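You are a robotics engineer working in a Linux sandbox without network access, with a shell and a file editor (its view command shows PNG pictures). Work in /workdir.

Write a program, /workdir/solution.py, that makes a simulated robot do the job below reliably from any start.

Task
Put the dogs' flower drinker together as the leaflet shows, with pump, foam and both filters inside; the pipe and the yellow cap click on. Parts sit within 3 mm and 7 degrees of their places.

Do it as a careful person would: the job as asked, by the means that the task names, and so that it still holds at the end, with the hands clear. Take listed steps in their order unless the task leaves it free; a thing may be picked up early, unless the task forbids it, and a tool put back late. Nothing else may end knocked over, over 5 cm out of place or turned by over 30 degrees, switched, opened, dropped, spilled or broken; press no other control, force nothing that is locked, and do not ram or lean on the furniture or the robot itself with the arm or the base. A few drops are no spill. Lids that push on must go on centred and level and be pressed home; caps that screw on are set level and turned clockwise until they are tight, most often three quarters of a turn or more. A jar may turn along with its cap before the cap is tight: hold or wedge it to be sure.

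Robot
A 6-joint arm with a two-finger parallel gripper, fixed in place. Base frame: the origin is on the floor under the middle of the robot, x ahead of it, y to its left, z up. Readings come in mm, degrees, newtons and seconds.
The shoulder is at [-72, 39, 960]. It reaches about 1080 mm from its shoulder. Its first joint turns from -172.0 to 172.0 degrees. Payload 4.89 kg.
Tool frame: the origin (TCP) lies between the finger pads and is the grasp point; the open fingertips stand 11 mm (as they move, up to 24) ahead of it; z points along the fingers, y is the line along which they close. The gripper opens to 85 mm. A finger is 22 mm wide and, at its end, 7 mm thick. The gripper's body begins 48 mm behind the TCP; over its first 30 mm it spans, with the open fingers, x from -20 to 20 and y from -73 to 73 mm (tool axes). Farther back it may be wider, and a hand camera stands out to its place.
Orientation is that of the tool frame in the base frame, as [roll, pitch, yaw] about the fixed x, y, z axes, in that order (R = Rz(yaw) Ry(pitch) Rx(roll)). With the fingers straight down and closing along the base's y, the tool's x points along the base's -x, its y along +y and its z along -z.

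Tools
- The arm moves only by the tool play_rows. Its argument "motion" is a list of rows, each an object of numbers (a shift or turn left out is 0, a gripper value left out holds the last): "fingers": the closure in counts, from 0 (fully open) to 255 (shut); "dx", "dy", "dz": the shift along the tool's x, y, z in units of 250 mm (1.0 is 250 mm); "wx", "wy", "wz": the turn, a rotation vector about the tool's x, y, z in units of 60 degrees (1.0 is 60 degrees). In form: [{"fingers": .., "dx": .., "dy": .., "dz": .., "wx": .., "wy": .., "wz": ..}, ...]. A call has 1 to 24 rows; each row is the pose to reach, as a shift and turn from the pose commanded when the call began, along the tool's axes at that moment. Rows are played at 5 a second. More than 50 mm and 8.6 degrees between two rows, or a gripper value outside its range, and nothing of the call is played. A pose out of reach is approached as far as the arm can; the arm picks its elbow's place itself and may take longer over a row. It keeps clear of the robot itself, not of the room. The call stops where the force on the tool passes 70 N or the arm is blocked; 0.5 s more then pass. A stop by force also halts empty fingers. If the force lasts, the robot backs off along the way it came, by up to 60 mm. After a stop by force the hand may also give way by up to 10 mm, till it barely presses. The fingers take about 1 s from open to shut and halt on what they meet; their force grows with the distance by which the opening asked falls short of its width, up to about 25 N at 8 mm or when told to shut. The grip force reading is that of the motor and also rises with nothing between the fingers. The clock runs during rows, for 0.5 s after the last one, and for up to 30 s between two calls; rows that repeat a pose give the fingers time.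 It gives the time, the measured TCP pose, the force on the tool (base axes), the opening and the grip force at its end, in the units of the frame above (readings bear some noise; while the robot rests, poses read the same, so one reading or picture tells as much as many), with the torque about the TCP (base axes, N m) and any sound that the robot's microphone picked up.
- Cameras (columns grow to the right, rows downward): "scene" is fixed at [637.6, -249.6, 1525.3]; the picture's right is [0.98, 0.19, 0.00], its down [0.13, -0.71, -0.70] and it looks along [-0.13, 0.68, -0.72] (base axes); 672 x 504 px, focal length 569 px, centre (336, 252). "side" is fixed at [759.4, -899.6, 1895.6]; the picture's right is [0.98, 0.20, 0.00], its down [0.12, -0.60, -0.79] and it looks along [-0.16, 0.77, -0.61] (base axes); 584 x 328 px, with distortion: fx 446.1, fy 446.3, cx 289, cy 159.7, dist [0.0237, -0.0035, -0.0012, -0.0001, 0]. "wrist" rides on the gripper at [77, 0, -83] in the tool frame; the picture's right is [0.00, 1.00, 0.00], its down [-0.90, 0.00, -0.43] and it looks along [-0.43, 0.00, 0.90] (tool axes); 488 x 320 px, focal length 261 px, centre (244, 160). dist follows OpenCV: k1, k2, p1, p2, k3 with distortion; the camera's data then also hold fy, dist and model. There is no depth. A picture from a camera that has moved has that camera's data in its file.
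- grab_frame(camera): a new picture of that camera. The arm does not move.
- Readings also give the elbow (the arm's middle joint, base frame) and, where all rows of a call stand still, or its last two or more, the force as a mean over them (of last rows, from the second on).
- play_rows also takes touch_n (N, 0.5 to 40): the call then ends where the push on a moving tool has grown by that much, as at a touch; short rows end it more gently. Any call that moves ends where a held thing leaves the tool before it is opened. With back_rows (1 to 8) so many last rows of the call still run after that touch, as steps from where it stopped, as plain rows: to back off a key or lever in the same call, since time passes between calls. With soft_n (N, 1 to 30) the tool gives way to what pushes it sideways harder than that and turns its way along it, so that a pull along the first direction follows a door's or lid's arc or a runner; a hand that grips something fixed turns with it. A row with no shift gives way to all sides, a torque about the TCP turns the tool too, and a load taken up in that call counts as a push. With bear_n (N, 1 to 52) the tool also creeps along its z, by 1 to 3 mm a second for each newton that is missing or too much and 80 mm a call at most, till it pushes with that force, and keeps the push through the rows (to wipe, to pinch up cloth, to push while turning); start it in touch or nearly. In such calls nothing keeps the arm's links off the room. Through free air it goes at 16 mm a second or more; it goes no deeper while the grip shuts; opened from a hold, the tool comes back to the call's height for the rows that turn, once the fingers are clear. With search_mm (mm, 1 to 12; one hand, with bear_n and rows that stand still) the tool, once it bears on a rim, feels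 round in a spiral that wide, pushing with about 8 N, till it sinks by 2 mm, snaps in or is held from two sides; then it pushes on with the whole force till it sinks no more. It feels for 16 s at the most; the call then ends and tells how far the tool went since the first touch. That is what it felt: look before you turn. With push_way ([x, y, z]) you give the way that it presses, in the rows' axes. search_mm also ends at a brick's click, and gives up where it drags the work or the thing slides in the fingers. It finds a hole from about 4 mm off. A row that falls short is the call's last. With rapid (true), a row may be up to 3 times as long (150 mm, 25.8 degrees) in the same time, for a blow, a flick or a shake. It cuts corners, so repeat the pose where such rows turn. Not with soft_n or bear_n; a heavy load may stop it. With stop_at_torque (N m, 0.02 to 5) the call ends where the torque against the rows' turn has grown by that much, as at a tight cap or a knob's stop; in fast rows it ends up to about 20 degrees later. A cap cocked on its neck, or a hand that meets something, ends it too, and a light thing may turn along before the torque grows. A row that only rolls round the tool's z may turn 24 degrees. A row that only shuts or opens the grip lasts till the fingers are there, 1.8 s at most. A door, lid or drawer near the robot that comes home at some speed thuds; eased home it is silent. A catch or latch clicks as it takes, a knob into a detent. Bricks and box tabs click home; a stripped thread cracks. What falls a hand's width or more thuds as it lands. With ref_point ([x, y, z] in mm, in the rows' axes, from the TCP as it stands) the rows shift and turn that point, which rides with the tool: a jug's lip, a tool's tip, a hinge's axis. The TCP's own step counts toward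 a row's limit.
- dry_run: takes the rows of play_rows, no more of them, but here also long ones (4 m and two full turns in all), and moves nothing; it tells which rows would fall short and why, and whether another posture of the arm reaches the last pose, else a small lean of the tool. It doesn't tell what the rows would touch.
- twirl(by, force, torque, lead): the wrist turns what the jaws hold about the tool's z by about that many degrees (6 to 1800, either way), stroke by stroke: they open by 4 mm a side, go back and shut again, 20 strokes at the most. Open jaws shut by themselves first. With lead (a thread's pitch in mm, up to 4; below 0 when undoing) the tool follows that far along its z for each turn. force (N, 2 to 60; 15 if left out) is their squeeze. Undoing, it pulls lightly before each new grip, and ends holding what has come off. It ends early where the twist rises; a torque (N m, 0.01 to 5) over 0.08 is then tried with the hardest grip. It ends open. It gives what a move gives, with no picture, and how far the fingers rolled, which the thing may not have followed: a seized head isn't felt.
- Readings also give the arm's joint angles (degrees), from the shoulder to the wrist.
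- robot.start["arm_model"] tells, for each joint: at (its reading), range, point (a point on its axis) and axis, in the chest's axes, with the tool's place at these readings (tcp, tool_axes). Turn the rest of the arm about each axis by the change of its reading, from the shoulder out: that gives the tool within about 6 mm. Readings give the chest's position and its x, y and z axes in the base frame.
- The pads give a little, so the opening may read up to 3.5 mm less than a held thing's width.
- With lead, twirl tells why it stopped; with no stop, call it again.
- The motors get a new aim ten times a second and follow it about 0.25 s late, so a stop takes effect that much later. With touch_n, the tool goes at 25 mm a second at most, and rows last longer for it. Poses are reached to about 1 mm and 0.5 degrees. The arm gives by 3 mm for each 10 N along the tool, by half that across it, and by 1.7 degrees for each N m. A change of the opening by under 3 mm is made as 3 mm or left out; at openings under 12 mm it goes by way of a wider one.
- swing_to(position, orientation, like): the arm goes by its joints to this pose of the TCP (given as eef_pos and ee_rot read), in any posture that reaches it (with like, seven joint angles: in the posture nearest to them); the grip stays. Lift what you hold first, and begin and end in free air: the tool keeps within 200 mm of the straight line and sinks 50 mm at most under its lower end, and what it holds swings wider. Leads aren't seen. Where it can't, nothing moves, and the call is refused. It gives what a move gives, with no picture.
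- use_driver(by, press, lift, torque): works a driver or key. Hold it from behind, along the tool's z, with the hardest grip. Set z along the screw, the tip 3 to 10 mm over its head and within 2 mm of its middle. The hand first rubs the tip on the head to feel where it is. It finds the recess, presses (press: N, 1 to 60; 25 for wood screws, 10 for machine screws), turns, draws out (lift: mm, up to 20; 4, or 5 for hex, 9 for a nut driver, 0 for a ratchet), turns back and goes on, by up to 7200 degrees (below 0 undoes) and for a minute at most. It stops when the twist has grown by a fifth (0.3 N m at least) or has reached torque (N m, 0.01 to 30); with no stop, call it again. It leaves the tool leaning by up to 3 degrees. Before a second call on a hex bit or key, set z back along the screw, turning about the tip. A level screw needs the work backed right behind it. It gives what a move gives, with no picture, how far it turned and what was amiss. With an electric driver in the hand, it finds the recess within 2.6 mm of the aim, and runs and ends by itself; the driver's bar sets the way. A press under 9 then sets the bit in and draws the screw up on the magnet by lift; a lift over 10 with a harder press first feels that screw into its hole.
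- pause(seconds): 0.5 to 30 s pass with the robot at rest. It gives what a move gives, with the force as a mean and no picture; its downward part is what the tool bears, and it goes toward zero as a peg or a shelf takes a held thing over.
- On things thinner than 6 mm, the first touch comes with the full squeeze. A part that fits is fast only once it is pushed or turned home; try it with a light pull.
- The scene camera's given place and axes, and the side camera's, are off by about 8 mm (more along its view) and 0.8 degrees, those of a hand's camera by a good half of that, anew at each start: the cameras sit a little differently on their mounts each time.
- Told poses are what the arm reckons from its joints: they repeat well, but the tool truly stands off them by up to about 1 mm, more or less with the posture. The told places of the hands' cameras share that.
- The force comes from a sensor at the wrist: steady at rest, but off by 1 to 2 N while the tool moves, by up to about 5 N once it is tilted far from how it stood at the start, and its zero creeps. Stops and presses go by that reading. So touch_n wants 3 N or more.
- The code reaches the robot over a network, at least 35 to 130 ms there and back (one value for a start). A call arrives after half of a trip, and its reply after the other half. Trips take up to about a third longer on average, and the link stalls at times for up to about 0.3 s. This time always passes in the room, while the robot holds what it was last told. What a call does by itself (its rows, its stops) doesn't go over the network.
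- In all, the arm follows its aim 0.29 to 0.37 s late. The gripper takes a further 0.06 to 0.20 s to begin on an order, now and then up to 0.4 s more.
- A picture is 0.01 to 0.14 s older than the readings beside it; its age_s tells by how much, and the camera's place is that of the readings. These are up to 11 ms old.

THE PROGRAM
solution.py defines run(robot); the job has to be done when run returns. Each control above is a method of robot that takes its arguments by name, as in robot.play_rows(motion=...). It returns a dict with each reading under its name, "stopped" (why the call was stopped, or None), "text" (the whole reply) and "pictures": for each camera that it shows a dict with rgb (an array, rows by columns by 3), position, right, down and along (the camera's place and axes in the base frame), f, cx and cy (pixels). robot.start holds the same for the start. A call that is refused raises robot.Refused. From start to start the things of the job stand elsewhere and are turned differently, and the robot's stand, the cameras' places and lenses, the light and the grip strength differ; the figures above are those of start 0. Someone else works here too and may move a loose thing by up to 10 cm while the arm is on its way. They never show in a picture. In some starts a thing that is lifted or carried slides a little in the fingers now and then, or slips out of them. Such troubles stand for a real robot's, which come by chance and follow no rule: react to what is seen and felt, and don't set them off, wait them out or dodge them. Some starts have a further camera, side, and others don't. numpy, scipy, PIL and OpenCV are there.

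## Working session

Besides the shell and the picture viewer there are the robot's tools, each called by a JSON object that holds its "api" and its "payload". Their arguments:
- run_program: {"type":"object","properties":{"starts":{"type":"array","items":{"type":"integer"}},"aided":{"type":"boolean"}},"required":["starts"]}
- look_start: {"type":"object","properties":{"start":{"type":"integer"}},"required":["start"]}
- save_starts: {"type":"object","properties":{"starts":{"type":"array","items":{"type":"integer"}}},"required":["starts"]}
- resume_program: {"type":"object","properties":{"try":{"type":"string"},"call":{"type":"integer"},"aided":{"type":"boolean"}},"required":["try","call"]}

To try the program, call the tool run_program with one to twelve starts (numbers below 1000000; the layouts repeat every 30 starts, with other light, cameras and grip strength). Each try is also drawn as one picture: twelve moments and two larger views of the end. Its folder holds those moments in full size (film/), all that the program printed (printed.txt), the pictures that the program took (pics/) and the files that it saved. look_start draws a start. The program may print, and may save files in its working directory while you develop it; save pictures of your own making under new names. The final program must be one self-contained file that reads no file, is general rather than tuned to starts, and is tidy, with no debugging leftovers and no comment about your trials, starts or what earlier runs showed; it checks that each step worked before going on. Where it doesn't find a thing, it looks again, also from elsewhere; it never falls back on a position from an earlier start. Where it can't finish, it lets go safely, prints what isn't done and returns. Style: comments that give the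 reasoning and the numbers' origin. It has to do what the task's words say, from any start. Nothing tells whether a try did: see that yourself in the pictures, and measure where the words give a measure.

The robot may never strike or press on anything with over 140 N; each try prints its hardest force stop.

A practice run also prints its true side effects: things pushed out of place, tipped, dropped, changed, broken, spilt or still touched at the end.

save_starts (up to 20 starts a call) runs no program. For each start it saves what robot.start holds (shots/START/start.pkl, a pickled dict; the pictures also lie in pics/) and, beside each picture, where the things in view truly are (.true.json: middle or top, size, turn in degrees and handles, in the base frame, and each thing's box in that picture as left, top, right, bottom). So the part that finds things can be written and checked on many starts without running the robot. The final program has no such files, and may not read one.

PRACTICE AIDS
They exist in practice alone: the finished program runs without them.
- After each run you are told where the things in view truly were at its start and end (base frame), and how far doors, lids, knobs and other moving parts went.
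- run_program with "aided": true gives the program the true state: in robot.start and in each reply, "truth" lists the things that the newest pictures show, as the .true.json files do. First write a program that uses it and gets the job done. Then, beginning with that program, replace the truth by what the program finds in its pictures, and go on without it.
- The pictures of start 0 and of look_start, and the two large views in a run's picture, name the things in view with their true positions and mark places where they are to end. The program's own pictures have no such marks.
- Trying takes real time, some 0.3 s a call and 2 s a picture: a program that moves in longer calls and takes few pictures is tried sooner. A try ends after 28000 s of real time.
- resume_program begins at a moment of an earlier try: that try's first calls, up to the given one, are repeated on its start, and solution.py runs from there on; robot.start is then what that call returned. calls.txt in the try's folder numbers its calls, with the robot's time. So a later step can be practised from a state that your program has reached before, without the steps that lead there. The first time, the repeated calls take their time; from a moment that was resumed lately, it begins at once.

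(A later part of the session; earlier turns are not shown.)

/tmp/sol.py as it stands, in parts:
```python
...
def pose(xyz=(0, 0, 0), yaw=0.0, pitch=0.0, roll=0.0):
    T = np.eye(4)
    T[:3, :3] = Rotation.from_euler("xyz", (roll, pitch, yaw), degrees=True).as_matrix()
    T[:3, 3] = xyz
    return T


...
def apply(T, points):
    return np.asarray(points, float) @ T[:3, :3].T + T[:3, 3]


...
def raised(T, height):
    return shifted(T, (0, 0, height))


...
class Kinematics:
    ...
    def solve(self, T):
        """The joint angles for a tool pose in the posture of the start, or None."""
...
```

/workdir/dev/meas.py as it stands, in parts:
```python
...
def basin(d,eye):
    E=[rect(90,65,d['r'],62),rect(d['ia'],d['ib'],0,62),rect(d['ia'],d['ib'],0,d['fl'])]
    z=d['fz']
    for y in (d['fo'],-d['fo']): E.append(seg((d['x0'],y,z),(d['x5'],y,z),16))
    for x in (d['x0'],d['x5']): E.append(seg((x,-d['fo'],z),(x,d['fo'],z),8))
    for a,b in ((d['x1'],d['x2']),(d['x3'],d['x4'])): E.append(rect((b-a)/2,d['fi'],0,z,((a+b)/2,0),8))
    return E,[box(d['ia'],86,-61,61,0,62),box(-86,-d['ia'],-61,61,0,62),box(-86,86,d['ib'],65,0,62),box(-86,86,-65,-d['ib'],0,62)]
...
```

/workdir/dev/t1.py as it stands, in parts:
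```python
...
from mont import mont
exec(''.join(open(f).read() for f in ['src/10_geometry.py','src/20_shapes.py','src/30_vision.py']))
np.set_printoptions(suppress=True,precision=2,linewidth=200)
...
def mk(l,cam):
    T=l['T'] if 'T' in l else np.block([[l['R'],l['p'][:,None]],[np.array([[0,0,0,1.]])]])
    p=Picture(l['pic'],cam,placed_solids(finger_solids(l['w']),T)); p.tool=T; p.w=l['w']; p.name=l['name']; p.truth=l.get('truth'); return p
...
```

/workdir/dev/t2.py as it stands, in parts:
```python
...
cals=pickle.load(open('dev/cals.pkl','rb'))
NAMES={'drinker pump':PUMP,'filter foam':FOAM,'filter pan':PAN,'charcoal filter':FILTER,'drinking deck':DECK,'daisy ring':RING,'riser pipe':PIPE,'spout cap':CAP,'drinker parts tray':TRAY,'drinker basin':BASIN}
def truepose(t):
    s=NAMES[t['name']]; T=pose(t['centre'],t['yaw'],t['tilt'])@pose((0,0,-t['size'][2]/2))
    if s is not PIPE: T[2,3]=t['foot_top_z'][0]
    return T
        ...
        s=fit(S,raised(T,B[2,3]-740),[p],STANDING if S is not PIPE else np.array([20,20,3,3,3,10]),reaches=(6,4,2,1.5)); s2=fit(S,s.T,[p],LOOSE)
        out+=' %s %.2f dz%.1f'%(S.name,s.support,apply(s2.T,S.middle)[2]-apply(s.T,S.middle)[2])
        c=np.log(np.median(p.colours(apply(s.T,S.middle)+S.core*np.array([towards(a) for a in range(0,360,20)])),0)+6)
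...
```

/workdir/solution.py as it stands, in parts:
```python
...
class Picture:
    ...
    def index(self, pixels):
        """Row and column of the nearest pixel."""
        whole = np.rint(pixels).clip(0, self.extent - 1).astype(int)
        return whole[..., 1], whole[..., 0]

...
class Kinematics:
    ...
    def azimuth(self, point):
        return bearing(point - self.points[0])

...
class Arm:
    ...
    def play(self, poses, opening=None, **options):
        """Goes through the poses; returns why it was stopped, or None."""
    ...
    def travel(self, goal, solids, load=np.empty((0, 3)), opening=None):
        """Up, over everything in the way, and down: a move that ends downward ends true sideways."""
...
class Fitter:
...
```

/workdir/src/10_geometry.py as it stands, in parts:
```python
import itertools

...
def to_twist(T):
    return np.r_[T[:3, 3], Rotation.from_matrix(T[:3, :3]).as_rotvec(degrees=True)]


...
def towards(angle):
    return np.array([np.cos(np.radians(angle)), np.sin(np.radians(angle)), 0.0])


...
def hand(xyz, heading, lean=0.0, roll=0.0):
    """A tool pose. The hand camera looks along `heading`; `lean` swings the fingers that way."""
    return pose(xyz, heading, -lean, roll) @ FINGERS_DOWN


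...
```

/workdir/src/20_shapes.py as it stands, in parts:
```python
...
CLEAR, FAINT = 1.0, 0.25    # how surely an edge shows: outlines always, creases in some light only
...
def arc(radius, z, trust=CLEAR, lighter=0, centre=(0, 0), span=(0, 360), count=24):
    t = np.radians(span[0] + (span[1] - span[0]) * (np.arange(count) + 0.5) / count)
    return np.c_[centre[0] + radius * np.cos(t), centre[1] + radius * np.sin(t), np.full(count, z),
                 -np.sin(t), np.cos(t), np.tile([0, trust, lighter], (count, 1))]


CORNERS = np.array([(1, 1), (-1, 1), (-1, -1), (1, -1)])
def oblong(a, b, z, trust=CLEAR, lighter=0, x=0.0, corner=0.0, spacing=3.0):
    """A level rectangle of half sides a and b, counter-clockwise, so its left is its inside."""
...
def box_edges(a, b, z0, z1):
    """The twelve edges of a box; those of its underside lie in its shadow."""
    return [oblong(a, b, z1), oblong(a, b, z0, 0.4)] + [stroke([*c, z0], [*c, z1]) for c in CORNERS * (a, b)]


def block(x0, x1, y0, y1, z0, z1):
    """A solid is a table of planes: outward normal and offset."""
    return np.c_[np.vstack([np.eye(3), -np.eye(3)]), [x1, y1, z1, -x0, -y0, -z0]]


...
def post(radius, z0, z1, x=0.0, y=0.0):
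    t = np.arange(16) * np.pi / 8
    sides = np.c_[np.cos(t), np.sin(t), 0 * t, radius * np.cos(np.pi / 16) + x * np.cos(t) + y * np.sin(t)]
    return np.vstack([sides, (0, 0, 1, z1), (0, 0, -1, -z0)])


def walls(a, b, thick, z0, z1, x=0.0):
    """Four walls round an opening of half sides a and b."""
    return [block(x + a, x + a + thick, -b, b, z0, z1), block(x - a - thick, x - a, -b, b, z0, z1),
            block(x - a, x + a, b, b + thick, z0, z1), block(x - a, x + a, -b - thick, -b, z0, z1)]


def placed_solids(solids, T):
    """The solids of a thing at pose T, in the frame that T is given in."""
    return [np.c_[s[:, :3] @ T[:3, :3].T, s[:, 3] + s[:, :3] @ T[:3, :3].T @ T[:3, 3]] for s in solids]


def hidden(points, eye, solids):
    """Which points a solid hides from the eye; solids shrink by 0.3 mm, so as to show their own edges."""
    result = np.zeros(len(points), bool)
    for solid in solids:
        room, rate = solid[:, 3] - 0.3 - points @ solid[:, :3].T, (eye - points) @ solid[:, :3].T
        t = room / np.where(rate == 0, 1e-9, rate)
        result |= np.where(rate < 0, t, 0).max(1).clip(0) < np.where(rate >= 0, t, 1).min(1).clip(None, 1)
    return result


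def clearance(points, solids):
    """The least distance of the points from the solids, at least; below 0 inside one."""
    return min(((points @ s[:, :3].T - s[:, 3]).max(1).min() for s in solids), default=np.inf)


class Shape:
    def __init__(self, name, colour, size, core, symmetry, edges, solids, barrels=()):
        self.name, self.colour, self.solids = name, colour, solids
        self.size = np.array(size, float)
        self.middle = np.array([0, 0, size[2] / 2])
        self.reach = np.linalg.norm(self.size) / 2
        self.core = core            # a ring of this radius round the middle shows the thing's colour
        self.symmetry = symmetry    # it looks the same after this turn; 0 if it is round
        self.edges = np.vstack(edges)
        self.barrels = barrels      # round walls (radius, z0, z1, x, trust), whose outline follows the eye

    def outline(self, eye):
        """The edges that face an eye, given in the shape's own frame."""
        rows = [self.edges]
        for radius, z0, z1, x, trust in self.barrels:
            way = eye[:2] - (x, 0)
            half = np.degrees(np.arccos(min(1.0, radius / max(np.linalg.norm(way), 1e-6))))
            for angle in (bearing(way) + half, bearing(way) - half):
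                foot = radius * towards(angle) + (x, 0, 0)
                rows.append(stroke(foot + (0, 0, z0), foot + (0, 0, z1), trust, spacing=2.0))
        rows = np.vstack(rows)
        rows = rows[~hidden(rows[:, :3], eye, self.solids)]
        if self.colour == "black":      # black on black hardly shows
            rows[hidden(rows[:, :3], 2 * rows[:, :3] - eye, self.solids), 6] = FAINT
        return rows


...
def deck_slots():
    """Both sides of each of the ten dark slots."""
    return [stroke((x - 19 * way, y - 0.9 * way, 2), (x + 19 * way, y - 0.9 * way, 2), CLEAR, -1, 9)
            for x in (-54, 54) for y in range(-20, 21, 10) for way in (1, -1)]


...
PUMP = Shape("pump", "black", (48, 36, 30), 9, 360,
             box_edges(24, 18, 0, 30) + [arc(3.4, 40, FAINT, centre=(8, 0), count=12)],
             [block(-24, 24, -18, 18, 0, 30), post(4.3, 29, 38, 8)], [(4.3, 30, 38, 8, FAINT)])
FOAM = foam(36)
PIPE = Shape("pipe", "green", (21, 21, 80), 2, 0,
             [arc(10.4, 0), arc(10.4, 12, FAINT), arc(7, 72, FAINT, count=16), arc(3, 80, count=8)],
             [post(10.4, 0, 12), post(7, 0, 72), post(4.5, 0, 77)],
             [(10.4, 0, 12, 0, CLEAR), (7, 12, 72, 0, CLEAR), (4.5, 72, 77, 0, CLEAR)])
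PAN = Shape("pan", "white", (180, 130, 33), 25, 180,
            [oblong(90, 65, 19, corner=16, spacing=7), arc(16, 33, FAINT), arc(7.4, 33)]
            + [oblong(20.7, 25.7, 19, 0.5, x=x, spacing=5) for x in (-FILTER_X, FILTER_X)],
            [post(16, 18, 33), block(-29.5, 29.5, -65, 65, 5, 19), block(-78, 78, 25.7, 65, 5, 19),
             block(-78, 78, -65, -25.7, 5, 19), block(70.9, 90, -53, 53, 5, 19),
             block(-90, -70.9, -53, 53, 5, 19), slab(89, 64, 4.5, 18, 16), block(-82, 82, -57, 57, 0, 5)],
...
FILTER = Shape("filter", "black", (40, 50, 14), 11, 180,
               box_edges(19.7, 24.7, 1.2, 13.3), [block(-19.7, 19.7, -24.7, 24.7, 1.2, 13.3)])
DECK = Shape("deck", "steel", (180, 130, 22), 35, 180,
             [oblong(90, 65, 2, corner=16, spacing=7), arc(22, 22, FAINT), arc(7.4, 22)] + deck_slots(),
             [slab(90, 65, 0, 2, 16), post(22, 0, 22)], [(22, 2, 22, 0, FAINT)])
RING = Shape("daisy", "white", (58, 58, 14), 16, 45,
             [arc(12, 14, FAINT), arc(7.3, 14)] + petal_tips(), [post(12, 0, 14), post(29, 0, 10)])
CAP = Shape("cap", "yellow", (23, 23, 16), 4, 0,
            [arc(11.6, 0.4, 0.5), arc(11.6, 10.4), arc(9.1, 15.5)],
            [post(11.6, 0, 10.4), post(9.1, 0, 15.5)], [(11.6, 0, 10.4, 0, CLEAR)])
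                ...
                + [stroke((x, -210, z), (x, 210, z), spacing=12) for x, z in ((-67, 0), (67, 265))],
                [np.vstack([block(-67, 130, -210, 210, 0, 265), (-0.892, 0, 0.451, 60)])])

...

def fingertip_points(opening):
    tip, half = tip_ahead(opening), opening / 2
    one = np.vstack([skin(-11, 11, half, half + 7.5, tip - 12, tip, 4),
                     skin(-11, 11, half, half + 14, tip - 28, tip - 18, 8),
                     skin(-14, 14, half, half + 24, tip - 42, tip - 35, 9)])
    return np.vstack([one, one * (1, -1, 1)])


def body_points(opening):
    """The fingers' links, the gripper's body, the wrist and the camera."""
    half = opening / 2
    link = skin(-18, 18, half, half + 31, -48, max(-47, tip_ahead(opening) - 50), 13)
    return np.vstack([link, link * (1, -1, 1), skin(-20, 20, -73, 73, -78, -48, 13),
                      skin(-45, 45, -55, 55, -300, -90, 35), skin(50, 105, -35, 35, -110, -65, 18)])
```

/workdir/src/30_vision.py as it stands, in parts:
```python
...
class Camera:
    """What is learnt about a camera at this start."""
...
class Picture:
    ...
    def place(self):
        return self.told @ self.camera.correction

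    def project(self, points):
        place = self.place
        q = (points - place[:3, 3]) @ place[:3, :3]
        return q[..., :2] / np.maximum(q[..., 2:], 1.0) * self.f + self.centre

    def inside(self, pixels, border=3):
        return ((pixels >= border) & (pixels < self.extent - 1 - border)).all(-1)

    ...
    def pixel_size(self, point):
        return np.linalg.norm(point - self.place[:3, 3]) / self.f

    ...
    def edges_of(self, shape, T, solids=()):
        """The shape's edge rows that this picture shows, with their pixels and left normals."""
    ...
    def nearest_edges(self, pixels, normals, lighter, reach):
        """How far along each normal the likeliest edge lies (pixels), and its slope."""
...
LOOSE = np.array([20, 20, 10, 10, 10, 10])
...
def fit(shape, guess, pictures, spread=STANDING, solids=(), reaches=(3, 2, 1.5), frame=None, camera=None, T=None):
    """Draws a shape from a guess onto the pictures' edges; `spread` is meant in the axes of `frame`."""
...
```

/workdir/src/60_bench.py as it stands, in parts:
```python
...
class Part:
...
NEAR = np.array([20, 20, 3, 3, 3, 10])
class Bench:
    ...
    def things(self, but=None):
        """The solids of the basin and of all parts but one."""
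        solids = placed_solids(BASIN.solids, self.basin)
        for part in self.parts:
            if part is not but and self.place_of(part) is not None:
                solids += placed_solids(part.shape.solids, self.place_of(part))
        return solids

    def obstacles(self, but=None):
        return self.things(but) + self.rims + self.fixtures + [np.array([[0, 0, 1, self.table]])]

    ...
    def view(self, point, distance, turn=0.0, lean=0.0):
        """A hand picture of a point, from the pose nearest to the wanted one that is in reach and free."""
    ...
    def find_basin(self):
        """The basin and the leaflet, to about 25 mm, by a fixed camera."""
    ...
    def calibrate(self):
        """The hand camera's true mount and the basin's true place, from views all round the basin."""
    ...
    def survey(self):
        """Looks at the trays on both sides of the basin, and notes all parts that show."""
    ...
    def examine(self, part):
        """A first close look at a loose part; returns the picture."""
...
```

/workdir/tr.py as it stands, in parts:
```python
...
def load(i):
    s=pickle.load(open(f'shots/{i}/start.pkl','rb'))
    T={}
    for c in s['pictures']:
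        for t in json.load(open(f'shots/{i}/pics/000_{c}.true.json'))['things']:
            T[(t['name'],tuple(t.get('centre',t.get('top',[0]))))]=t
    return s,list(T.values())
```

{"api": "run_program", "payload": {"starts": [16,15,29], "aided": true}}

```text
start 16: the program ran to its end; ended at 71 s after 24 calls; force stops 0; side effects: flowerfount foam is still touched; picture: runs/009_start16/film.png
truly, at the start (base frame, mm): drinker basin middle [605.0, 431.0, 771.0], turned 18.0 degrees; drinker pump middle [279.0, 603.0, 764.0], turned 2.0 degrees; filter foam middle [376.0, 587.0, 759.0], turned 79.0 degrees; filter pan middle [420.0, 722.0, 760.0], turned -32.0 degrees; charcoal filter middle [716.0, 294.0, 751.0], turned -55.0 degrees; charcoal filter middle [730.0, 215.0, 751.0], turned -54.0 degrees; drinking deck middle [885.0, 299.0, 755.0], turned -54.0 degrees; daisy ring middle [832.0, 168.0, 751.0], turned -54.0 degrees; riser pipe middle [430.0, 516.0, 753.0], turned 49.0 degrees; spout cap middle [809.0, 249.0, 752.0], turned 31.0 degrees
truly, at the end (base frame, mm): drinker basin middle [605.0, 431.0, 771.0], turned 18.0 degrees; drinker pump middle [279.0, 603.0, 764.0], turned 2.0 degrees; filter foam middle [375.0, 587.0, 759.0], turned 79.0 degrees; filter pan middle [420.0, 722.0, 760.0], turned -32.0 degrees; charcoal filter middle [716.0, 294.0, 751.0], turned -55.0 degrees; charcoal filter middle [730.0, 215.0, 751.0], turned -54.0 degrees; drinking deck middle [885.0, 299.0, 755.0], turned -54.0 degrees; daisy ring middle [832.0, 168.0, 751.0], turned -54.0 degrees; riser pipe middle [433.0, 514.0, 752.0], turned -33.0 degrees; spout cap middle [809.0, 249.0, 752.0], turned 31.0 degrees; drinker parts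 tray middle [388.0, 671.0, 748.0], turned -32.0 degrees; teal t-shirt middle [203.0, 905.0, 786.0], its own corners (two of the hem, then the upper outer ends) [[243.0, 805.0, 742.0], [233.0, 841.0, 741.0], [300.0, 865.0, 770.0], [289.0, 855.0, 744.0]], the middle of its top edge [177.0, 962.0, 819.0], 13% lying open
[17] survey pan m1.00 s1.00 c0.90 v0.98 at [419.3 722.4 761.4] err [-0.7  0.4  1.4] tilt 0/0
[17] survey deck m0.96 s0.96 c1.00 v1.00 at [886.5 301.2 754.9] err [ 1.5  2.2 -0.1] tilt 0/0
[17] survey pump m0.81 s0.81 c1.00 v1.00 at [277.8 603.8 759.2] err [-1.2  0.8 -4.8] tilt 0/0
[17] survey daisy m0.99 s0.99 c0.90 v1.00 at [832.9 169.4 748.8] err [ 0.9  1.4 -2.2] tilt 0/0
[17] survey foam m1.00 s1.00 c0.99 v1.00 at [374.6 587.2 759.1] err [-1.4  0.2  0.1] tilt 0/0
[17] survey pipe m0.83 s0.83 c0.89 v1.00 at [428.2 516.7 754.2] err [-1.8  0.7  1.2] tilt 93/93
[17] survey filter m0.97 s0.97 c1.00 v1.00 at [716.6 296.9 748.3] err [ 0.6  2.9 -2.7] tilt 0/0
[17] survey filter m0.96 s0.96 c1.00 v1.00 at [729.9 216.3 750.8] err [-0.1  1.3 -0.2] tilt 0/0
[17] survey cap m0.89 s0.89 c1.00 v1.00 at [808.9 250.  751.2] err [-0.1  1.  -0.8] tilt 0/0
[17] tray  m0.92 s0.92 c1.00 v0.89
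[17] tray  m0.92 s0.92 c0.98 v0.94
[19] examine foam m0.99 s0.99 c1.00 v1.00 at [374.7 587.2 760.7] err [-1.3  0.2  1.7] tilt 0/0
[21] hover foam m0.97 s0.97 c0.88 v1.00 at [375.  587.2 759.4] err [-1.   0.2  0.4] tilt 0/0
[24] grip foam 31.2 [79.2  0.3 -0.4] None
Traceback (most recent call last):
  File "solution.py", line 1124, in run
    try: _run(_R)
         ~~~~^^^^
  File "solution.py", line 1083, in run
    fitter.install(part)
    ~~~~~~~~~~~~~~^^^^^^
  File "solution.py", line 1066, in install
    held = self.take(part, grasp, first)
  File "solution.py", line 998, in take
    raise Failed(f"the fingers missed the {shape.name}")
<run_path>.Failed: the fingers missed the foam
cpu 26 calls 24

start 15: the program ran to its end; ended at 9 s after 5 calls; force stops 0; side effects: none; picture: runs/009_start15/film.png
truly, at the start (base frame, mm): drinker basin middle [620.0, 525.0, 771.0], turned -75.0 degrees; drinker pump middle [252.0, 688.0, 764.0], turned -45.0 degrees; filter foam middle [293.0, 641.0, 759.0], turned -24.0 degrees; filter pan middle [421.0, 682.0, 760.0], turned 142.0 degrees; charcoal filter middle [665.0, 324.0, 751.0], turned -69.0 degrees; charcoal filter middle [736.0, 295.0, 751.0], turned -20.0 degrees; drinking deck middle [842.0, 364.0, 755.0], turned -46.0 degrees; daisy ring middle [807.0, 227.0, 751.0], turned -46.0 degrees; riser pipe middle [336.0, 600.0, 753.0], turned 10.0 degrees; spout cap middle [732.0, 196.0, 752.0], turned 123.0 degrees; drinker parts tray middle [370.0, 696.0, 748.0], turned -45.0 degrees
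truly, at the end (base frame, mm): drinker basin middle [605.0, 517.0, 771.0], turned -76.0 degrees; drinker pump middle [252.0, 688.0, 764.0], turned -45.0 degrees; filter foam middle [293.0, 641.0, 759.0], turned -24.0 degrees; filter pan middle [421.0, 682.0, 760.0], turned 142.0 degrees; charcoal filter middle [665.0, 324.0, 751.0], turned -69.0 degrees; charcoal filter middle [736.0, 295.0, 751.0], turned -20.0 degrees; drinking deck middle [842.0, 364.0, 755.0], turned -46.0 degrees; daisy ring middle [807.0, 227.0, 751.0], turned -46.0 degrees; riser pipe middle [336.0, 600.0, 753.0], turned 10.0 degrees; spout cap middle [732.0, 196.0, 752.0], turned 123.0 degrees; drinker leaflet middle [790.0, 728.0, 873.0], turned -43.0 degrees; drinker parts tray middle [370.0, 696.0, 748.0], turned -45.0 degrees; drinker parts tray middle [788.0, 313.0, 746.0], turned -46.0 degrees
Traceback (most recent call last):
  File "solution.py", line 1124, in run
    try: _run(_R)
         ~~~~^^^^
  File "solution.py", line 1080, in run
    bench.calibrate()
    ~~~~~~~~~~~~~~~^^
  File "solution.py", line 814, in calibrate
    raise Failed("the basin is not where it was")
<run_path>.Failed: the basin is not where it was
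cpu 2 calls 5

start 29: the program ran to its end; ended at 172 s after 83 calls; force stops 0; side effects: none; picture: runs/009_start29/film.png
truly, at the start (base frame, mm): drinker basin middle [537.0, 262.0, 771.0], turned 151.0 degrees; drinker pump middle [254.0, 470.0, 764.0], turned 101.0 degrees; filter foam middle [303.0, 373.0, 759.0], turned 144.0 degrees; filter pan middle [386.0, 534.0, 760.0], turned 158.0 degrees; charcoal filter middle [653.0, 123.0, 751.0], turned 37.0 degrees; charcoal filter middle [690.0, 74.0, 751.0], turned -50.0 degrees; drinking deck middle [818.0, 128.0, 755.0], turned -49.0 degrees; daisy ring middle [736.0, -53.0, 751.0], turned 14.0 degrees; riser pipe middle [392.0, 378.0, 753.0], turned -23.0 degrees; spout cap middle [743.0, 51.0, 752.0], turned 140.0 degrees; drinker leaflet middle [786.0, 520.0, 873.0], turned -44.0 degrees; drinker parts tray middle [368.0, 476.0, 748.0], turned -41.0 degrees
truly, at the end (base frame, mm): drinker basin middle [537.0, 262.0, 771.0], turned 151.0 degrees; drinker pump middle [545.0, 258.0, 768.0], turned 151.0 degrees; filter foam middle [588.0, 233.0, 763.0], turned -29.0 degrees; filter pan middle [538.0, 262.0, 810.0], turned 151.0 degrees; charcoal filter middle [653.0, 123.0, 751.0], turned 37.0 degrees; charcoal filter middle [690.0, 74.0, 751.0], turned -50.0 degrees; drinking deck middle [818.0, 128.0, 755.0], turned -49.0 degrees; daisy ring middle [736.0, -53.0, 751.0], turned 14.0 degrees; riser pipe middle [538.0, 262.0, 818.0], turned -126.0 degrees; spout cap middle [743.0, 51.0, 752.0], turned 140.0 degrees; drinker parts tray middle [762.0, 78.0, 746.0], turned -49.0 degrees; drinker leaflet middle [786.0, 520.0, 873.0], turned -44.0 degrees
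[-22.5 -38.4   0. ] None
[59] held loose pipe m0.90 s0.90 c0.87 v0.69 at [539.7 261.8 860. ] err [-0.3 -0.2 -0. ] tilt 1/1 [ 0.1 -0.4  1.9  0.5  1.  -0.5]
[59] held firm pipe m0.70 s0.74 c0.66 v0.72 at [538.5 260.9 860.4] err [-1.5 -1.1  0.4] tilt 1/0 [ 0.9 -0.7  0.4  0.2  0.  -0.2]
[59] basin  m0.87 s0.87 c0.93 v0.58 [ 0.9  0.1 -0.3  0.  -0.   0.1]
[61] down pipe True [ 0.6  0.2 10.3  0.  -0.4 -0. ] [1.6 0.8 2. ]
[62] push pipe time_s: 138.6
eef_pos: [518.7, 250.3, 839.7]
ee_rot: [179.2, 54.5, -149.4]
contact_force: [-0.9, 0.0, 22.2]
mean force: [0.29, 0.17, 16.49]
ft_torque: [-0.02, -0.01, 0.07]
gripper_width: 13.9
grasp_force: 16.9
joint angles: [2.5, 38.2, 0.0, 146.0, 235.0, 66.7, -17.3]
elbow: [323.0, 19.0, 1293.9]
joints allow a turn about the tool's z of: [190.0, -150.0]
chest position: [-0.4, -0.2, 960.0]
chest axes: [[1.0, 0.0, 0.0004], [0.0, 1.0, 0.0002], [-0.0004, -0.0002, 1.0]]
heard: snap [ 0.4 -0.1 -1.  -0.  -1.4  0.1] [-0.9  0.  22.2]
[63] ease pipe [-0.1 -0.1 -1.   0.1 -0.7  0.1] [-1.3  0.  13.1]
[66] placed pipe m0.80 s0.80 c0.93 v1.00 at [537.6 261.2 818.1] err [-0.4 -0.8  0.1] tilt 0/1 [-1.2 -0.2  0.5 -0.1  0.5  6. ]
[68] examine pan m0.97 s0.97 c0.86 v0.95 at [387.2 534.4 761.9] err [1.2 0.4 1.9] tilt 0/0
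[70] hover pan m0.98 s0.98 c0.87 v1.00 at [386.9 534.3 761.9] err [0.9 0.3 1.9] tilt 0/0
[73] grip pan 30.7 [52.4  0.2 -0. ] None
[76] held loose pan m0.91 s0.91 c0.77 v0.66 at [538.9 261.5 894.7] err [0.9 0.5 1.7] tilt 0/0 [ 0.1  0.2 -0.   0.2  0.2  0.1]
[76] held firm pan m0.90 s0.90 c0.78 v0.66 at [538.9 261.5 894.7] err [0.9 0.5 1.7] tilt 0/0 [ 0.1  0.1 -0.   0.1  0.1  0.1]
[76] basin  m0.24 s0.92 c0.55 v0.17 [-0.   0.4  0.   0.   0.   0. ]
[78] down pan True [ 0.1  0.3 -1.2 -0.1 -0.2 -0. ] [ 0.2  0.8 -0.8]
[81] placed pan m0.96 s0.96 c0.87 v0.84 at [538.9 261.6 811.7] err [ 0.9 -0.4  1.7] tilt 0/0 [ 0.6  0.3 -1.4  0.2 -0.   0.1]
[83] examine filter m0.92 s0.92 c0.98 v1.00 at [690.5  74.2 750.4] err [ 0.5  0.2 -0.6] tilt 0/0
Traceback (most recent call last):
  File "solution.py", line 1124, in run
    try: _run(_R)
         ~~~~^^^^
  File "solution.py", line 1083, in run
    fitter.install(part)
    ~~~~~~~~~~~~~~^^^^^^
  File "solution.py", line 1065, in install
    grasp, target = plan or self.detour(part)
                            ~~~~~~~~~~~^^^^^^
  File "solution.py", line 978, in detour
    raise Failed(f"the {shape.name} lies where no grasp works")
<run_path>.Failed: the filter lies where no grasp works
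cpu 581 calls 83
```

```bash
cd /workdir; for d in runs/009*; do echo $d; tail -n +12 $d/printed.txt | cut -c1-420; done
```

```text
runs/009_start15
runs/009_start16
[19] examine foam m0.99 s0.99 c1.00 v1.00 at [374.7 587.2 760.7] err [-1.3  0.2  1.7] tilt 0/0
[21] hover foam m0.97 s0.97 c0.88 v1.00 at [375.  587.2 759.4] err [-1.   0.2  0.4] tilt 0/0
[24] grip foam 31.2 [79.2  0.3 -0.4] None
Traceback (most recent call last):
  File "solution.py", line 1124, in run
    try: _run(_R)
         ~~~~^^^^
  File "solution.py", line 1083, in run
    fitter.install(part)
    ~~~~~~~~~~~~~~^^^^^^
  File "solution.py", line 1066, in install
    held = self.take(part, grasp, first)
  File "solution.py", line 998, in take
    raise Failed(f"the fingers missed the {shape.name}")
<run_path>.Failed: the fingers missed the foam
cpu 26 calls 24
runs/009_start29
[19] examine foam m0.99 s0.99 c1.00 v1.00 at [303.7 373.1 761.1] err [0.7 0.1 2.1] tilt 0/2
[21] hover foam m0.98 s0.98 c0.97 v1.00 at [303.6 373.1 759.8] err [0.6 0.1 0.8] tilt 0/2
[24] grip foam 32.9 [144.5   1.    1.5] None
[28] held loose foam m0.78 s0.78 c0.97 v0.85 at [590.8 232.7 836.5] err [ 0.8 -0.3  0.5] tilt 2/1 [-1.5  0.4  0.   0.5  0.6 -0.2]
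[28] held firm foam m0.73 s0.73 c0.97 v0.74 at [590.7 232.8 836.6] err [ 0.7 -0.2  0.6] tilt 2/0 [-1.2  0.4 -0.1  0.1 -0.  -0.1]
[28] basin  m0.87 s0.90 c0.68 v0.62 [ 0.7 -0.2  0.2 -0.   0.   0. ]
[30] down foam False [-0.4  0.5 -2.6 -0.  -0.1 -0. ] [1.  0.7 3.8]
[33] placed foam m0.89 s0.89 c0.82 v1.00 at [589.  233.6 763.8] err [1.  0.6 0.8] tilt 0/1 [-0.5 -0.3  1.2 -0.8  0.8  0.2]
[35] examine pump m0.97 s0.97 c0.99 v1.00 at [254.6 470.3 760.1] err [ 0.6  0.3 -3.9] tilt 0/1
[37] hover pump m0.94 s0.94 c0.84 v1.00 at [254.8 470.3 759. ] err [ 0.8  0.3 -5. ] tilt 0/0
[40] grip pump 36.0 [100.3   0.3   0.4] None
[43] held loose pump m0.70 s0.81 c0.60 v0.84 at [548.  258.  837.2] err [ 1.  -0.  -3.8] tilt 1/0 [ 1.4 -1.2 -1.2  0.   0.1 -0.1]
[43] held firm pump m0.69 s0.79 c0.61 v0.84 at [547.5 258.2 836.6] err [ 0.5  0.2 -4.4] tilt 1/0 [ 0.8 -1.2 -0.6  0.  -0.1 -0. ]
[43] basin  m0.89 s0.89 c0.85 v0.60 [-0.1 -0.1  0.1  0.   0.   0.1]
[45] down pump True [-0.2 -0.7  0.7 -0.  -0.2  0.2] [0.6 0.5 1.6]
[48] placed pump m0.98 s0.98 c0.93 v0.84 at [546.  257.9 763.4] err [ 1.  -0.1 -4.6] tilt 0/0 [-0.5 -0.4  0.8  0.2 -0.4  0.1]
[50] examine pipe m0.94 s0.94 c0.91 v1.00 at [391.9 374.9 754. ] err [ 0.9 -0.1  2. ] tilt 93/92
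[52] hover pipe m0.88 s0.88 c0.92 v1.00 at [392.  374.7 754.2] err [ 1.  -0.3  2.2] tilt 93/91
[55] grip pipe 13.9 [-22.5 -38.4   0. ] None
[59] held loose pipe m0.90 s0.90 c0.87 v0.69 at [539.7 261.8 860. ] err [-0.3 -0.2 -0. ] tilt 1/1 [ 0.1 -0.4  1.9  0.5  1.  -0.5]
[59] held firm pipe m0.70 s0.74 c0.66 v0.72 at [538.5 260.9 860.4] err [-1.5 -1.1  0.4] tilt 1/0 [ 0.9 -0.7  0.4  0.2  0.  -0.2]
[59] basin  m0.87 s0.87 c0.93 v0.58 [ 0.9  0.1 -0.3  0.  -0.   0.1]
[61] down pipe True [ 0.6  0.2 10.3  0.  -0.4 -0. ] [1.6 0.8 2. ]
[62] push pipe time_s: 138.6
eef_pos: [518.7, 250.3, 839.7]
ee_rot: [179.2, 54.5, -149.4]
contact_force: [-0.9, 0.0, 22.2]
mean force: [0.29, 0.17, 16.49]
ft_torque: [-0.02, -0.01, 0.07]
gripper_width: 13.9
grasp_force: 16.9
joint angles: [2.5, 38.2, 0.0, 146.0, 235.0, 66.7, -17.3]
elbow: [323.0, 19.0, 1293.9]
joints allow a turn about the tool's z of: [190.0, -150.0]
chest position: [-0.4, -0.2, 960.0]
chest axes: [[1.0, 0.0, 0.0004], [0.0, 1.0, 0.0002], [-0.0004, -0.0002, 1.0]]
heard: snap [ 0.4 -0.1 -1.  -0.  -1.4  0.1] [-0.9  0.  22.2]
[63] ease pipe [-0.1 -0.1 -1.   0.1 -0.7  0.1] [-1.3  0.  13.1]
[66] placed pipe m0.80 s0.80 c0.93 v1.00 at [537.6 261.2 818.1] err [-0.4 -0.8  0.1] tilt 0/1 [-1.2 -0.2  0.5 -0.1  0.5  6. ]
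[68] examine pan m0.97 s0.97 c0.86 v0.95 at [387.2 534.4 761.9] err [1.2 0.4 1.9] tilt 0/0
[70] hover pan m0.98 s0.98 c0.87 v1.00 at [386.9 534.3 761.9] err [0.9 0.3 1.9] tilt 0/0
[73] grip pan 30.7 [52.4  0.2 -0. ] None
[76] held loose pan m0.91 s0.91 c0.77 v0.66 at [538.9 261.5 894.7] err [0.9 0.5 1.7] tilt 0/0 [ 0.1  0.2 -0.   0.2  0.2  0.1]
[76] held firm pan m0.90 s0.90 c0.78 v0.66 at [538.9 261.5 894.7] err [0.9 0.5 1.7] tilt 0/0 [ 0.1  0.1 -0.   0.1  0.1  0.1]
[76] basin  m0.24 s0.92 c0.55 v0.17 [-0.   0.4  0.   0.   0.   0. ]
[78] down pan True [ 0.1  0.3 -1.2 -0.1 -0.2 -0. ] [ 0.2  0.8 -0.8]
[81] placed pan m0.96 s0.96 c0.87 v0.84 at [538.9 261.6 811.7] err [ 0.9 -0.4  1.7] tilt 0/0 [ 0.6  0.3 -1.4  0.2 -0.   0.1]
[83] examine filter m0.92 s0.92 c0.98 v1.00 at [690.5  74.2 750.4] err [ 0.5  0.2 -0.6] tilt 0/0
Traceback (most recent call last):
  File "solution.py", line 1124, in run
    try: _run(_R)
         ~~~~^^^^
  File "solution.py", line 1083, in run
    fitter.install(part)
    ~~~~~~~~~~~~~~^^^^^^
  File "solution.py", line 1065, in install
    grasp, target = plan or self.detour(part)
                            ~~~~~~~~~~~^^^^^^
  File "solution.py", line 978, in detour
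    raise Failed(f"the {shape.name} lies where no grasp works")
<run_path>.Failed: the filter lies where no grasp works
cpu 581 calls 83
```

```bash
cd /workdir; export OMP_NUM_THREADS=1; cat > dev/t10.py <<'E'
import sys; sys.path[:0]=['dev','.']
from t2 import *
from scipy.optimize import minimize
groups={PAN:[],DECK:[],PUMP:[],FOAM:[],PIPE:[]}
for f,(C,B) in list(cals.items()):
    L=pickle.load(open(f,'rb')); cam=Camera(); cam.correction=C; P=[mk(l,cam) for l in L[1:]]
    print(f[9:-8],'tablez %.1f'%B[2,3],end=' ')
    for p in P[8:]:
        S=NAMES[p.name]
        if S not in groups: continue
        t=[t for t in p.truth if t['name']==p.name]; t=min(t,key=lambda t:np.linalg.norm(p.project(np.array(t['centre']))-p.centre)); T=raised(truepose(t),B[2,3]-740)
        ps=[q for q in P[8:] if q.edges_of(S,T)[3]>.5 and q.pixel_size(T[:3,3])<1.2]
        if S is PIPE: continue
        groups[S].append((ps,fit(S,T,ps,reaches=(6,4,2,1.5)).T)); s=fit(S,groups[S][-1][1],ps,LOOSE); print(S.name,len(ps),'%.2f dz%.1f'%(s.support,s.T[2,3]-T[2,3]),end=' ')
    print()
def mkp(a,b,z,r,zk,rh,px,pa,pb):
    return Shape("pan", "white", (180, 130, 33), 25, 180,
            [oblong(a, b, z, corner=16, spacing=7), arc(r, zk, FAINT), arc(rh, zk)]
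            + [oblong(pa, pb, z, 0.5, x=x, spacing=5) for x in (-px, px)],[post(r, 18, zk)],[(r, z, zk, 0, FAINT)])
def mkd(a,b,z,r,zk,rh,zs):
    sl=np.vstack(deck_slots()); sl[:,2]=zs
    return Shape("deck", "steel", (180, 130, 22), 35, 180,
             [oblong(a, b, z, corner=16, spacing=7), arc(r, zk, FAINT), arc(rh, zk),sl], [post(r, 0, zk)], [(r, z, zk, 0, FAINT)])
def mkb(a,b,z1,z0): return Shape("x","blue",(2*a,2*b,30),9,180,box_edges(a,b,z0,z1),[block(-a,a,-b,b,z0,z1)])
def go(S,mkS,x0):
    x=x0.copy(); Ts=[T for _,T in groups[S]]
    for it in range(5):
        sh=mkS(*x); A=[];b=[];su=[]
        for gi,(ps,_) in enumerate(groups[S]):
            s=fit(sh,Ts[gi],ps,np.array([20,20,.02,.01,.01,10]),reaches=(2,1.5)); Ts[gi]=s.T; su.append(s.support)
            for p in ps:
                E=sh.edges; pts=apply(s.T,E[:,:3]); u=p.project(pts); al=p.project(pts+.1*E[:,3:6]@s.T[:3,:3].T)-u; n=al[:,::-1]*(1,-1)/np.linalg.norm(al,axis=1)[:,None]
                ok=p.inside(u)&~hidden(pts,p.place[:3,3],p.fingers+placed_solids(sh.solids,s.T))
                off,sl=p.nearest_edges(u[ok],n[ok],E[ok,7],2); w=np.sqrt(np.sqrt(E[ok,6])*((sl-2.5)/12).clip(0,1)/(1+(off/.6)**2))
                J=np.zeros((ok.sum(),len(x)+3*len(Ts)))
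                for k in range(len(x)):
                    E2=mkS(*(x+.01*np.eye(len(x))[k])).edges
                    if len(E2)==len(E): J[:,k]=((p.project(apply(s.T,E2[:,:3]))-u)*n).sum(1)[ok]/.01
                for k,d in enumerate((pose((.01,0,0)),pose((0,.01,0)),pose(yaw=.01))): J[:,len(x)+3*gi+k]=((p.project(apply(s.T@d,E[:,:3]))-u)*n).sum(1)[ok]/.01
                A.append(J*w[:,None]); b.append(off*w)
        A=np.vstack(A); b=np.concatenate(b); x=x+np.linalg.solve(A.T@A+.3*np.eye(A.shape[1]),A.T@b)[:len(x)]
        if it in(0,4): print(S.name,x,np.array(su))
go(PAN,mkp,np.array([90,65,19,16,33,7.4,50.2,20.7,25.7]))
go(DECK,mkd,np.array([90,65,2,22,22,7.4,2.]))
go(FOAM,mkb,np.array([20,18,30,0.]))
go(PUMP,mkb,np.array([24,18,30,0.]))
E
python3 dev/t10.py
```

```text
start0 tablez 739.7 deck 1 0.91 dz2.3 pan 1 0.99 dz1.6 pump 1 1.00 dz1.5 foam 2 0.97 dz1.1 
start1 tablez 739.8 deck 1 0.98 dz1.6 pan 1 0.99 dz1.7 pump 2 0.96 dz1.6 foam 4 0.86 dz1.0 
start15 tablez 739.3 deck 2 0.86 dz2.0 pan 1 0.98 dz1.7 pump 3 0.78 dz1.2 foam 4 0.72 dz1.5 
start22 tablez 739.2 deck 2 0.86 dz3.3 pan 1 0.99 dz1.8 pump 1 0.94 dz1.5 foam 2 0.92 dz1.7 
start23 tablez 739.4 deck 1 0.94 dz1.2 pan 1 0.99 dz1.8 pump 3 0.92 dz1.2 foam 4 0.91 dz1.4 
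start24 tablez 739.2 deck 1 0.84 dz1.4 pan 1 1.00 dz1.8 pump 2 0.86 dz2.7 foam 4 0.62 dz1.4 
start28 tablez 739.0 deck 2 0.80 dz2.8 pan 2 0.97 dz1.6 pump 2 0.91 dz1.3 foam 3 0.94 dz1.4 
start8 tablez 738.3 deck 1 0.93 dz2.6 pan 1 0.99 dz2.4 pump 2 0.77 dz0.9 foam 2 0.95 dz1.7 
pan [90.02 64.98 19.26 16.05 32.75  7.45 50.21 20.72 25.73] [0.99 0.99 0.98 0.99 0.99 1.   0.97 0.99]
pan [90.03 64.98 19.29 16.06 32.72  7.45 50.22 20.73 25.74] [0.99 0.99 0.98 0.99 0.99 1.   0.98 0.99]
deck [89.94 64.86  2.46 21.97 21.45  7.38  2.95] [0.88 0.95 0.81 0.82 0.87 0.82 0.77 0.86]
deck [89.96 64.77  2.71 21.99 21.24  7.41  3.3 ] [0.99 0.99 0.88 0.96 0.99 0.99 0.94 0.99]
foam [20.04 18.03 30.04  1.72] [0.9  0.86 0.65 0.91 0.92 0.65 0.89 0.88]
foam [20.08 18.05 30.04  2.29] [0.95 0.94 0.77 0.99 0.99 0.68 0.98 0.95]
pump [24.   18.05 30.17  1.35] [0.97 0.94 0.76 0.94 0.93 0.72 0.92 0.66]
pump [24.   18.07 30.25  2.55] [1.   0.98 0.82 0.95 0.98 0.8  0.97 0.74]
```

```bash
cd /workdir; export OMP_NUM_THREADS=1; python3 - <<'E'
s=open('src/20_shapes.py').read()
a=s.index('def block('); b=s.index('def walls(')
s=s[:a]+'''def solid(planes):
    """A convex solid is a table of 18 planes (outward normal and offset), filled up by repeats."""
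    return np.resize(planes, (18, 4)).astype(float)


def block(x0, x1, y0, y1, z0, z1, cuts=()):
    return solid([*np.c_[np.vstack([np.eye(3), -np.eye(3)]), [x1, y1, z1, -x0, -y0, -z0]], *cuts])


def slab(a, b, z0, z1, corner):
    return block(-a, a, -b, b, z0, z1, [(*c / np.sqrt(2), 0, (a + b) / np.sqrt(2) - 0.46 * corner) for c in CORNERS])


def post(radius, z0, z1, x=0.0, y=0.0):
    t = np.arange(16) * np.pi / 8
    sides = np.c_[np.cos(t), np.sin(t), 0 * t, radius * np.cos(np.pi / 16) + x * np.cos(t) + y * np.sin(t)]
    return solid([*sides, (0, 0, 1, z1), (0, 0, -1, -z0)])


'''+s[b:]
a=s.index('def placed_solids('); b=s.index('class Shape')
s=s[:a]+'''def placed_solids(solids, T):
    """The solids of a thing at pose T, in the frame that T is given in."""
    return list(np.asarray(solids) @ np.block([[T[:3, :3].T, (T[:3, 3] @ T[:3, :3])[:, None]], [0, 0, 0, 1]]))


def within(points, solids, distance):
    """Those solids that may come within a distance of the box round the points."""
    table, low, high = np.reshape(solids, (-1, 18, 4)), points.min(0), points.max(0)
    apart = table[..., :3] @ (low + high) / 2 - abs(table[..., :3]) @ (high - low) / 2 - table[..., 3]
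    return table[apart.max(1) < distance]


def hidden(points, eye, solids):
    """Which points a solid hides from the eye; solids shrink by 0.3 mm, so as to show their own edges."""
    table = within(np.vstack([points, eye]), solids, 0)
    normals = table[..., :3].reshape(-1, 3).T
    room, rate = table[..., 3].ravel() - 0.3 - points @ normals, (eye - points) @ normals
    t = room / np.where(rate == 0, 1e-9, rate)
    enters, leaves = (v.reshape(len(points), -1, 18) for v in (np.where(rate < 0, t, 0), np.where(rate >= 0, t, 1)))
    return (enters.max(2).clip(0) < leaves.min(2).clip(None, 1)).any(1)


def clearance(points, solids, enough=30.0):
    """The least distance of the points from the solids, at least, and up to `enough`; below 0 inside one."""
    return min(((s[:, :3] @ points.T - s[:, 3:]).max(0).min() for s in within(points, solids, enough)), default=enough)


'''+s[b:]
s=s.replace("[np.vstack([block(-67, 130, -210, 210, 0, 265), (-0.892, 0, 0.451, 60)])]","[block(-67, 130, -210, 210, 0, 265, [(-0.892, 0, 0.451, 60)])]")
s=s.replace("def fingertip_points","@functools.cache\ndef fingertip_points").replace("def body_points","@functools.cache\ndef body_points")
open('src/20_shapes.py','w').write(s)
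s=open('src/10_geometry.py').read()
s=s.replace("import itertools","import functools\nimport itertools")
open('src/10_geometry.py','w').write(s)
s=open('src/60_bench.py').read()
s=s.replace("[np.array([[0, 0, 1, self.table]])]","[solid((0, 0, 1, self.table))]")
open('src/60_bench.py','w').write(s)
E
cat > dev/e5.py <<'E'


def run(robot):
    parts = [Part(FOAM, np.eye(4)), Part(PUMP, np.eye(4)), Part(PIPE, np.eye(4)), Part(PAN, np.eye(4)), Part(FILTER, np.eye(4)), Part(FILTER, np.eye(4)), Part(DECK, np.eye(4)), Part(RING, np.eye(4)), Part(CAP, np.eye(4))]
    arm = Arm(robot); bench = Bench(robot, arm, parts); fitter = Fitter(arm, bench)
    bench.find_basin(); bench.calibrate(); bench.survey()
    print('table', bench.table, to_twist(bench.cameras['wrist'].correction))
    def touch(name, p, heading):
        G = hand(p + (0, 0, 24.5), heading)
        arm.travel(raised(G, 40), bench.obstacles(), opening=0.0)
        arm.go(raised(G, 6), 10)
        arm.go(raised(G, -5), 2, touch_n=3); z0, f0 = arm.T[2, 3], arm.force[2]
        arm.play([raised(arm.aim, -1.5)] * 3); z1, f1 = arm.T[2, 3], arm.force[2]
        print('TOUCH %s expected %.2f  touch %.2f (%.1f N) %.2f (%.1f N) w %.1f' % (name, p[2], z0 - 24.5, f0, z1 - 24.5, f1, arm.opening))
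        arm.go(raised(G, 80), 20)
    az = arm.kinematics.azimuth(bench.basin[:3, 3])
    touch('table', bench.basin[:3, 3] - 140 * towards(az), az)
    touch('rim', apply(bench.basin, (0, 61, 62)), az)
    touch('floor', apply(bench.basin, (45, 0, 8)), az)
    for i, p in ((3, (0, 45, 19)), (1, (-12, 0, 30)), (4, (0, 0, 14)), (6, (0, 45, 2)), (8, (0, 0, 15.5))):
        part = parts[i]; a = bench.examine(part); b = bench.view(apply(part.T, part.shape.middle), 170, 0, 10)
        s = fit(part.shape, part.T, [a, b], NEAR, bench.things(part)); part.T = s.T
        touch(part.shape.name + ' origin %.2f' % s.T[2, 3], apply(part.T, p), az)
    T = bench.trays[1]
    pts = [apply(T, (x, y, 4)) for x in range(-110, 111, 10) for y in range(-120, 121, 10)]
    touch('tray floor', max(pts, key=lambda p: clearance(p[None] + (0, 0, 3), bench.things() + bench.rims, 99)), az)
    pts = [apply(T, (x, -153, 12)) for x in range(-110, 111, 10)]
    touch('tray rim', max(pts, key=lambda p: clearance(p[None] + (0, 0, 3), bench.things(), 99)), az)
E
cat src/*.py dev/e5.py dev/tail.py > solution.py
```

```text
(no output)
```

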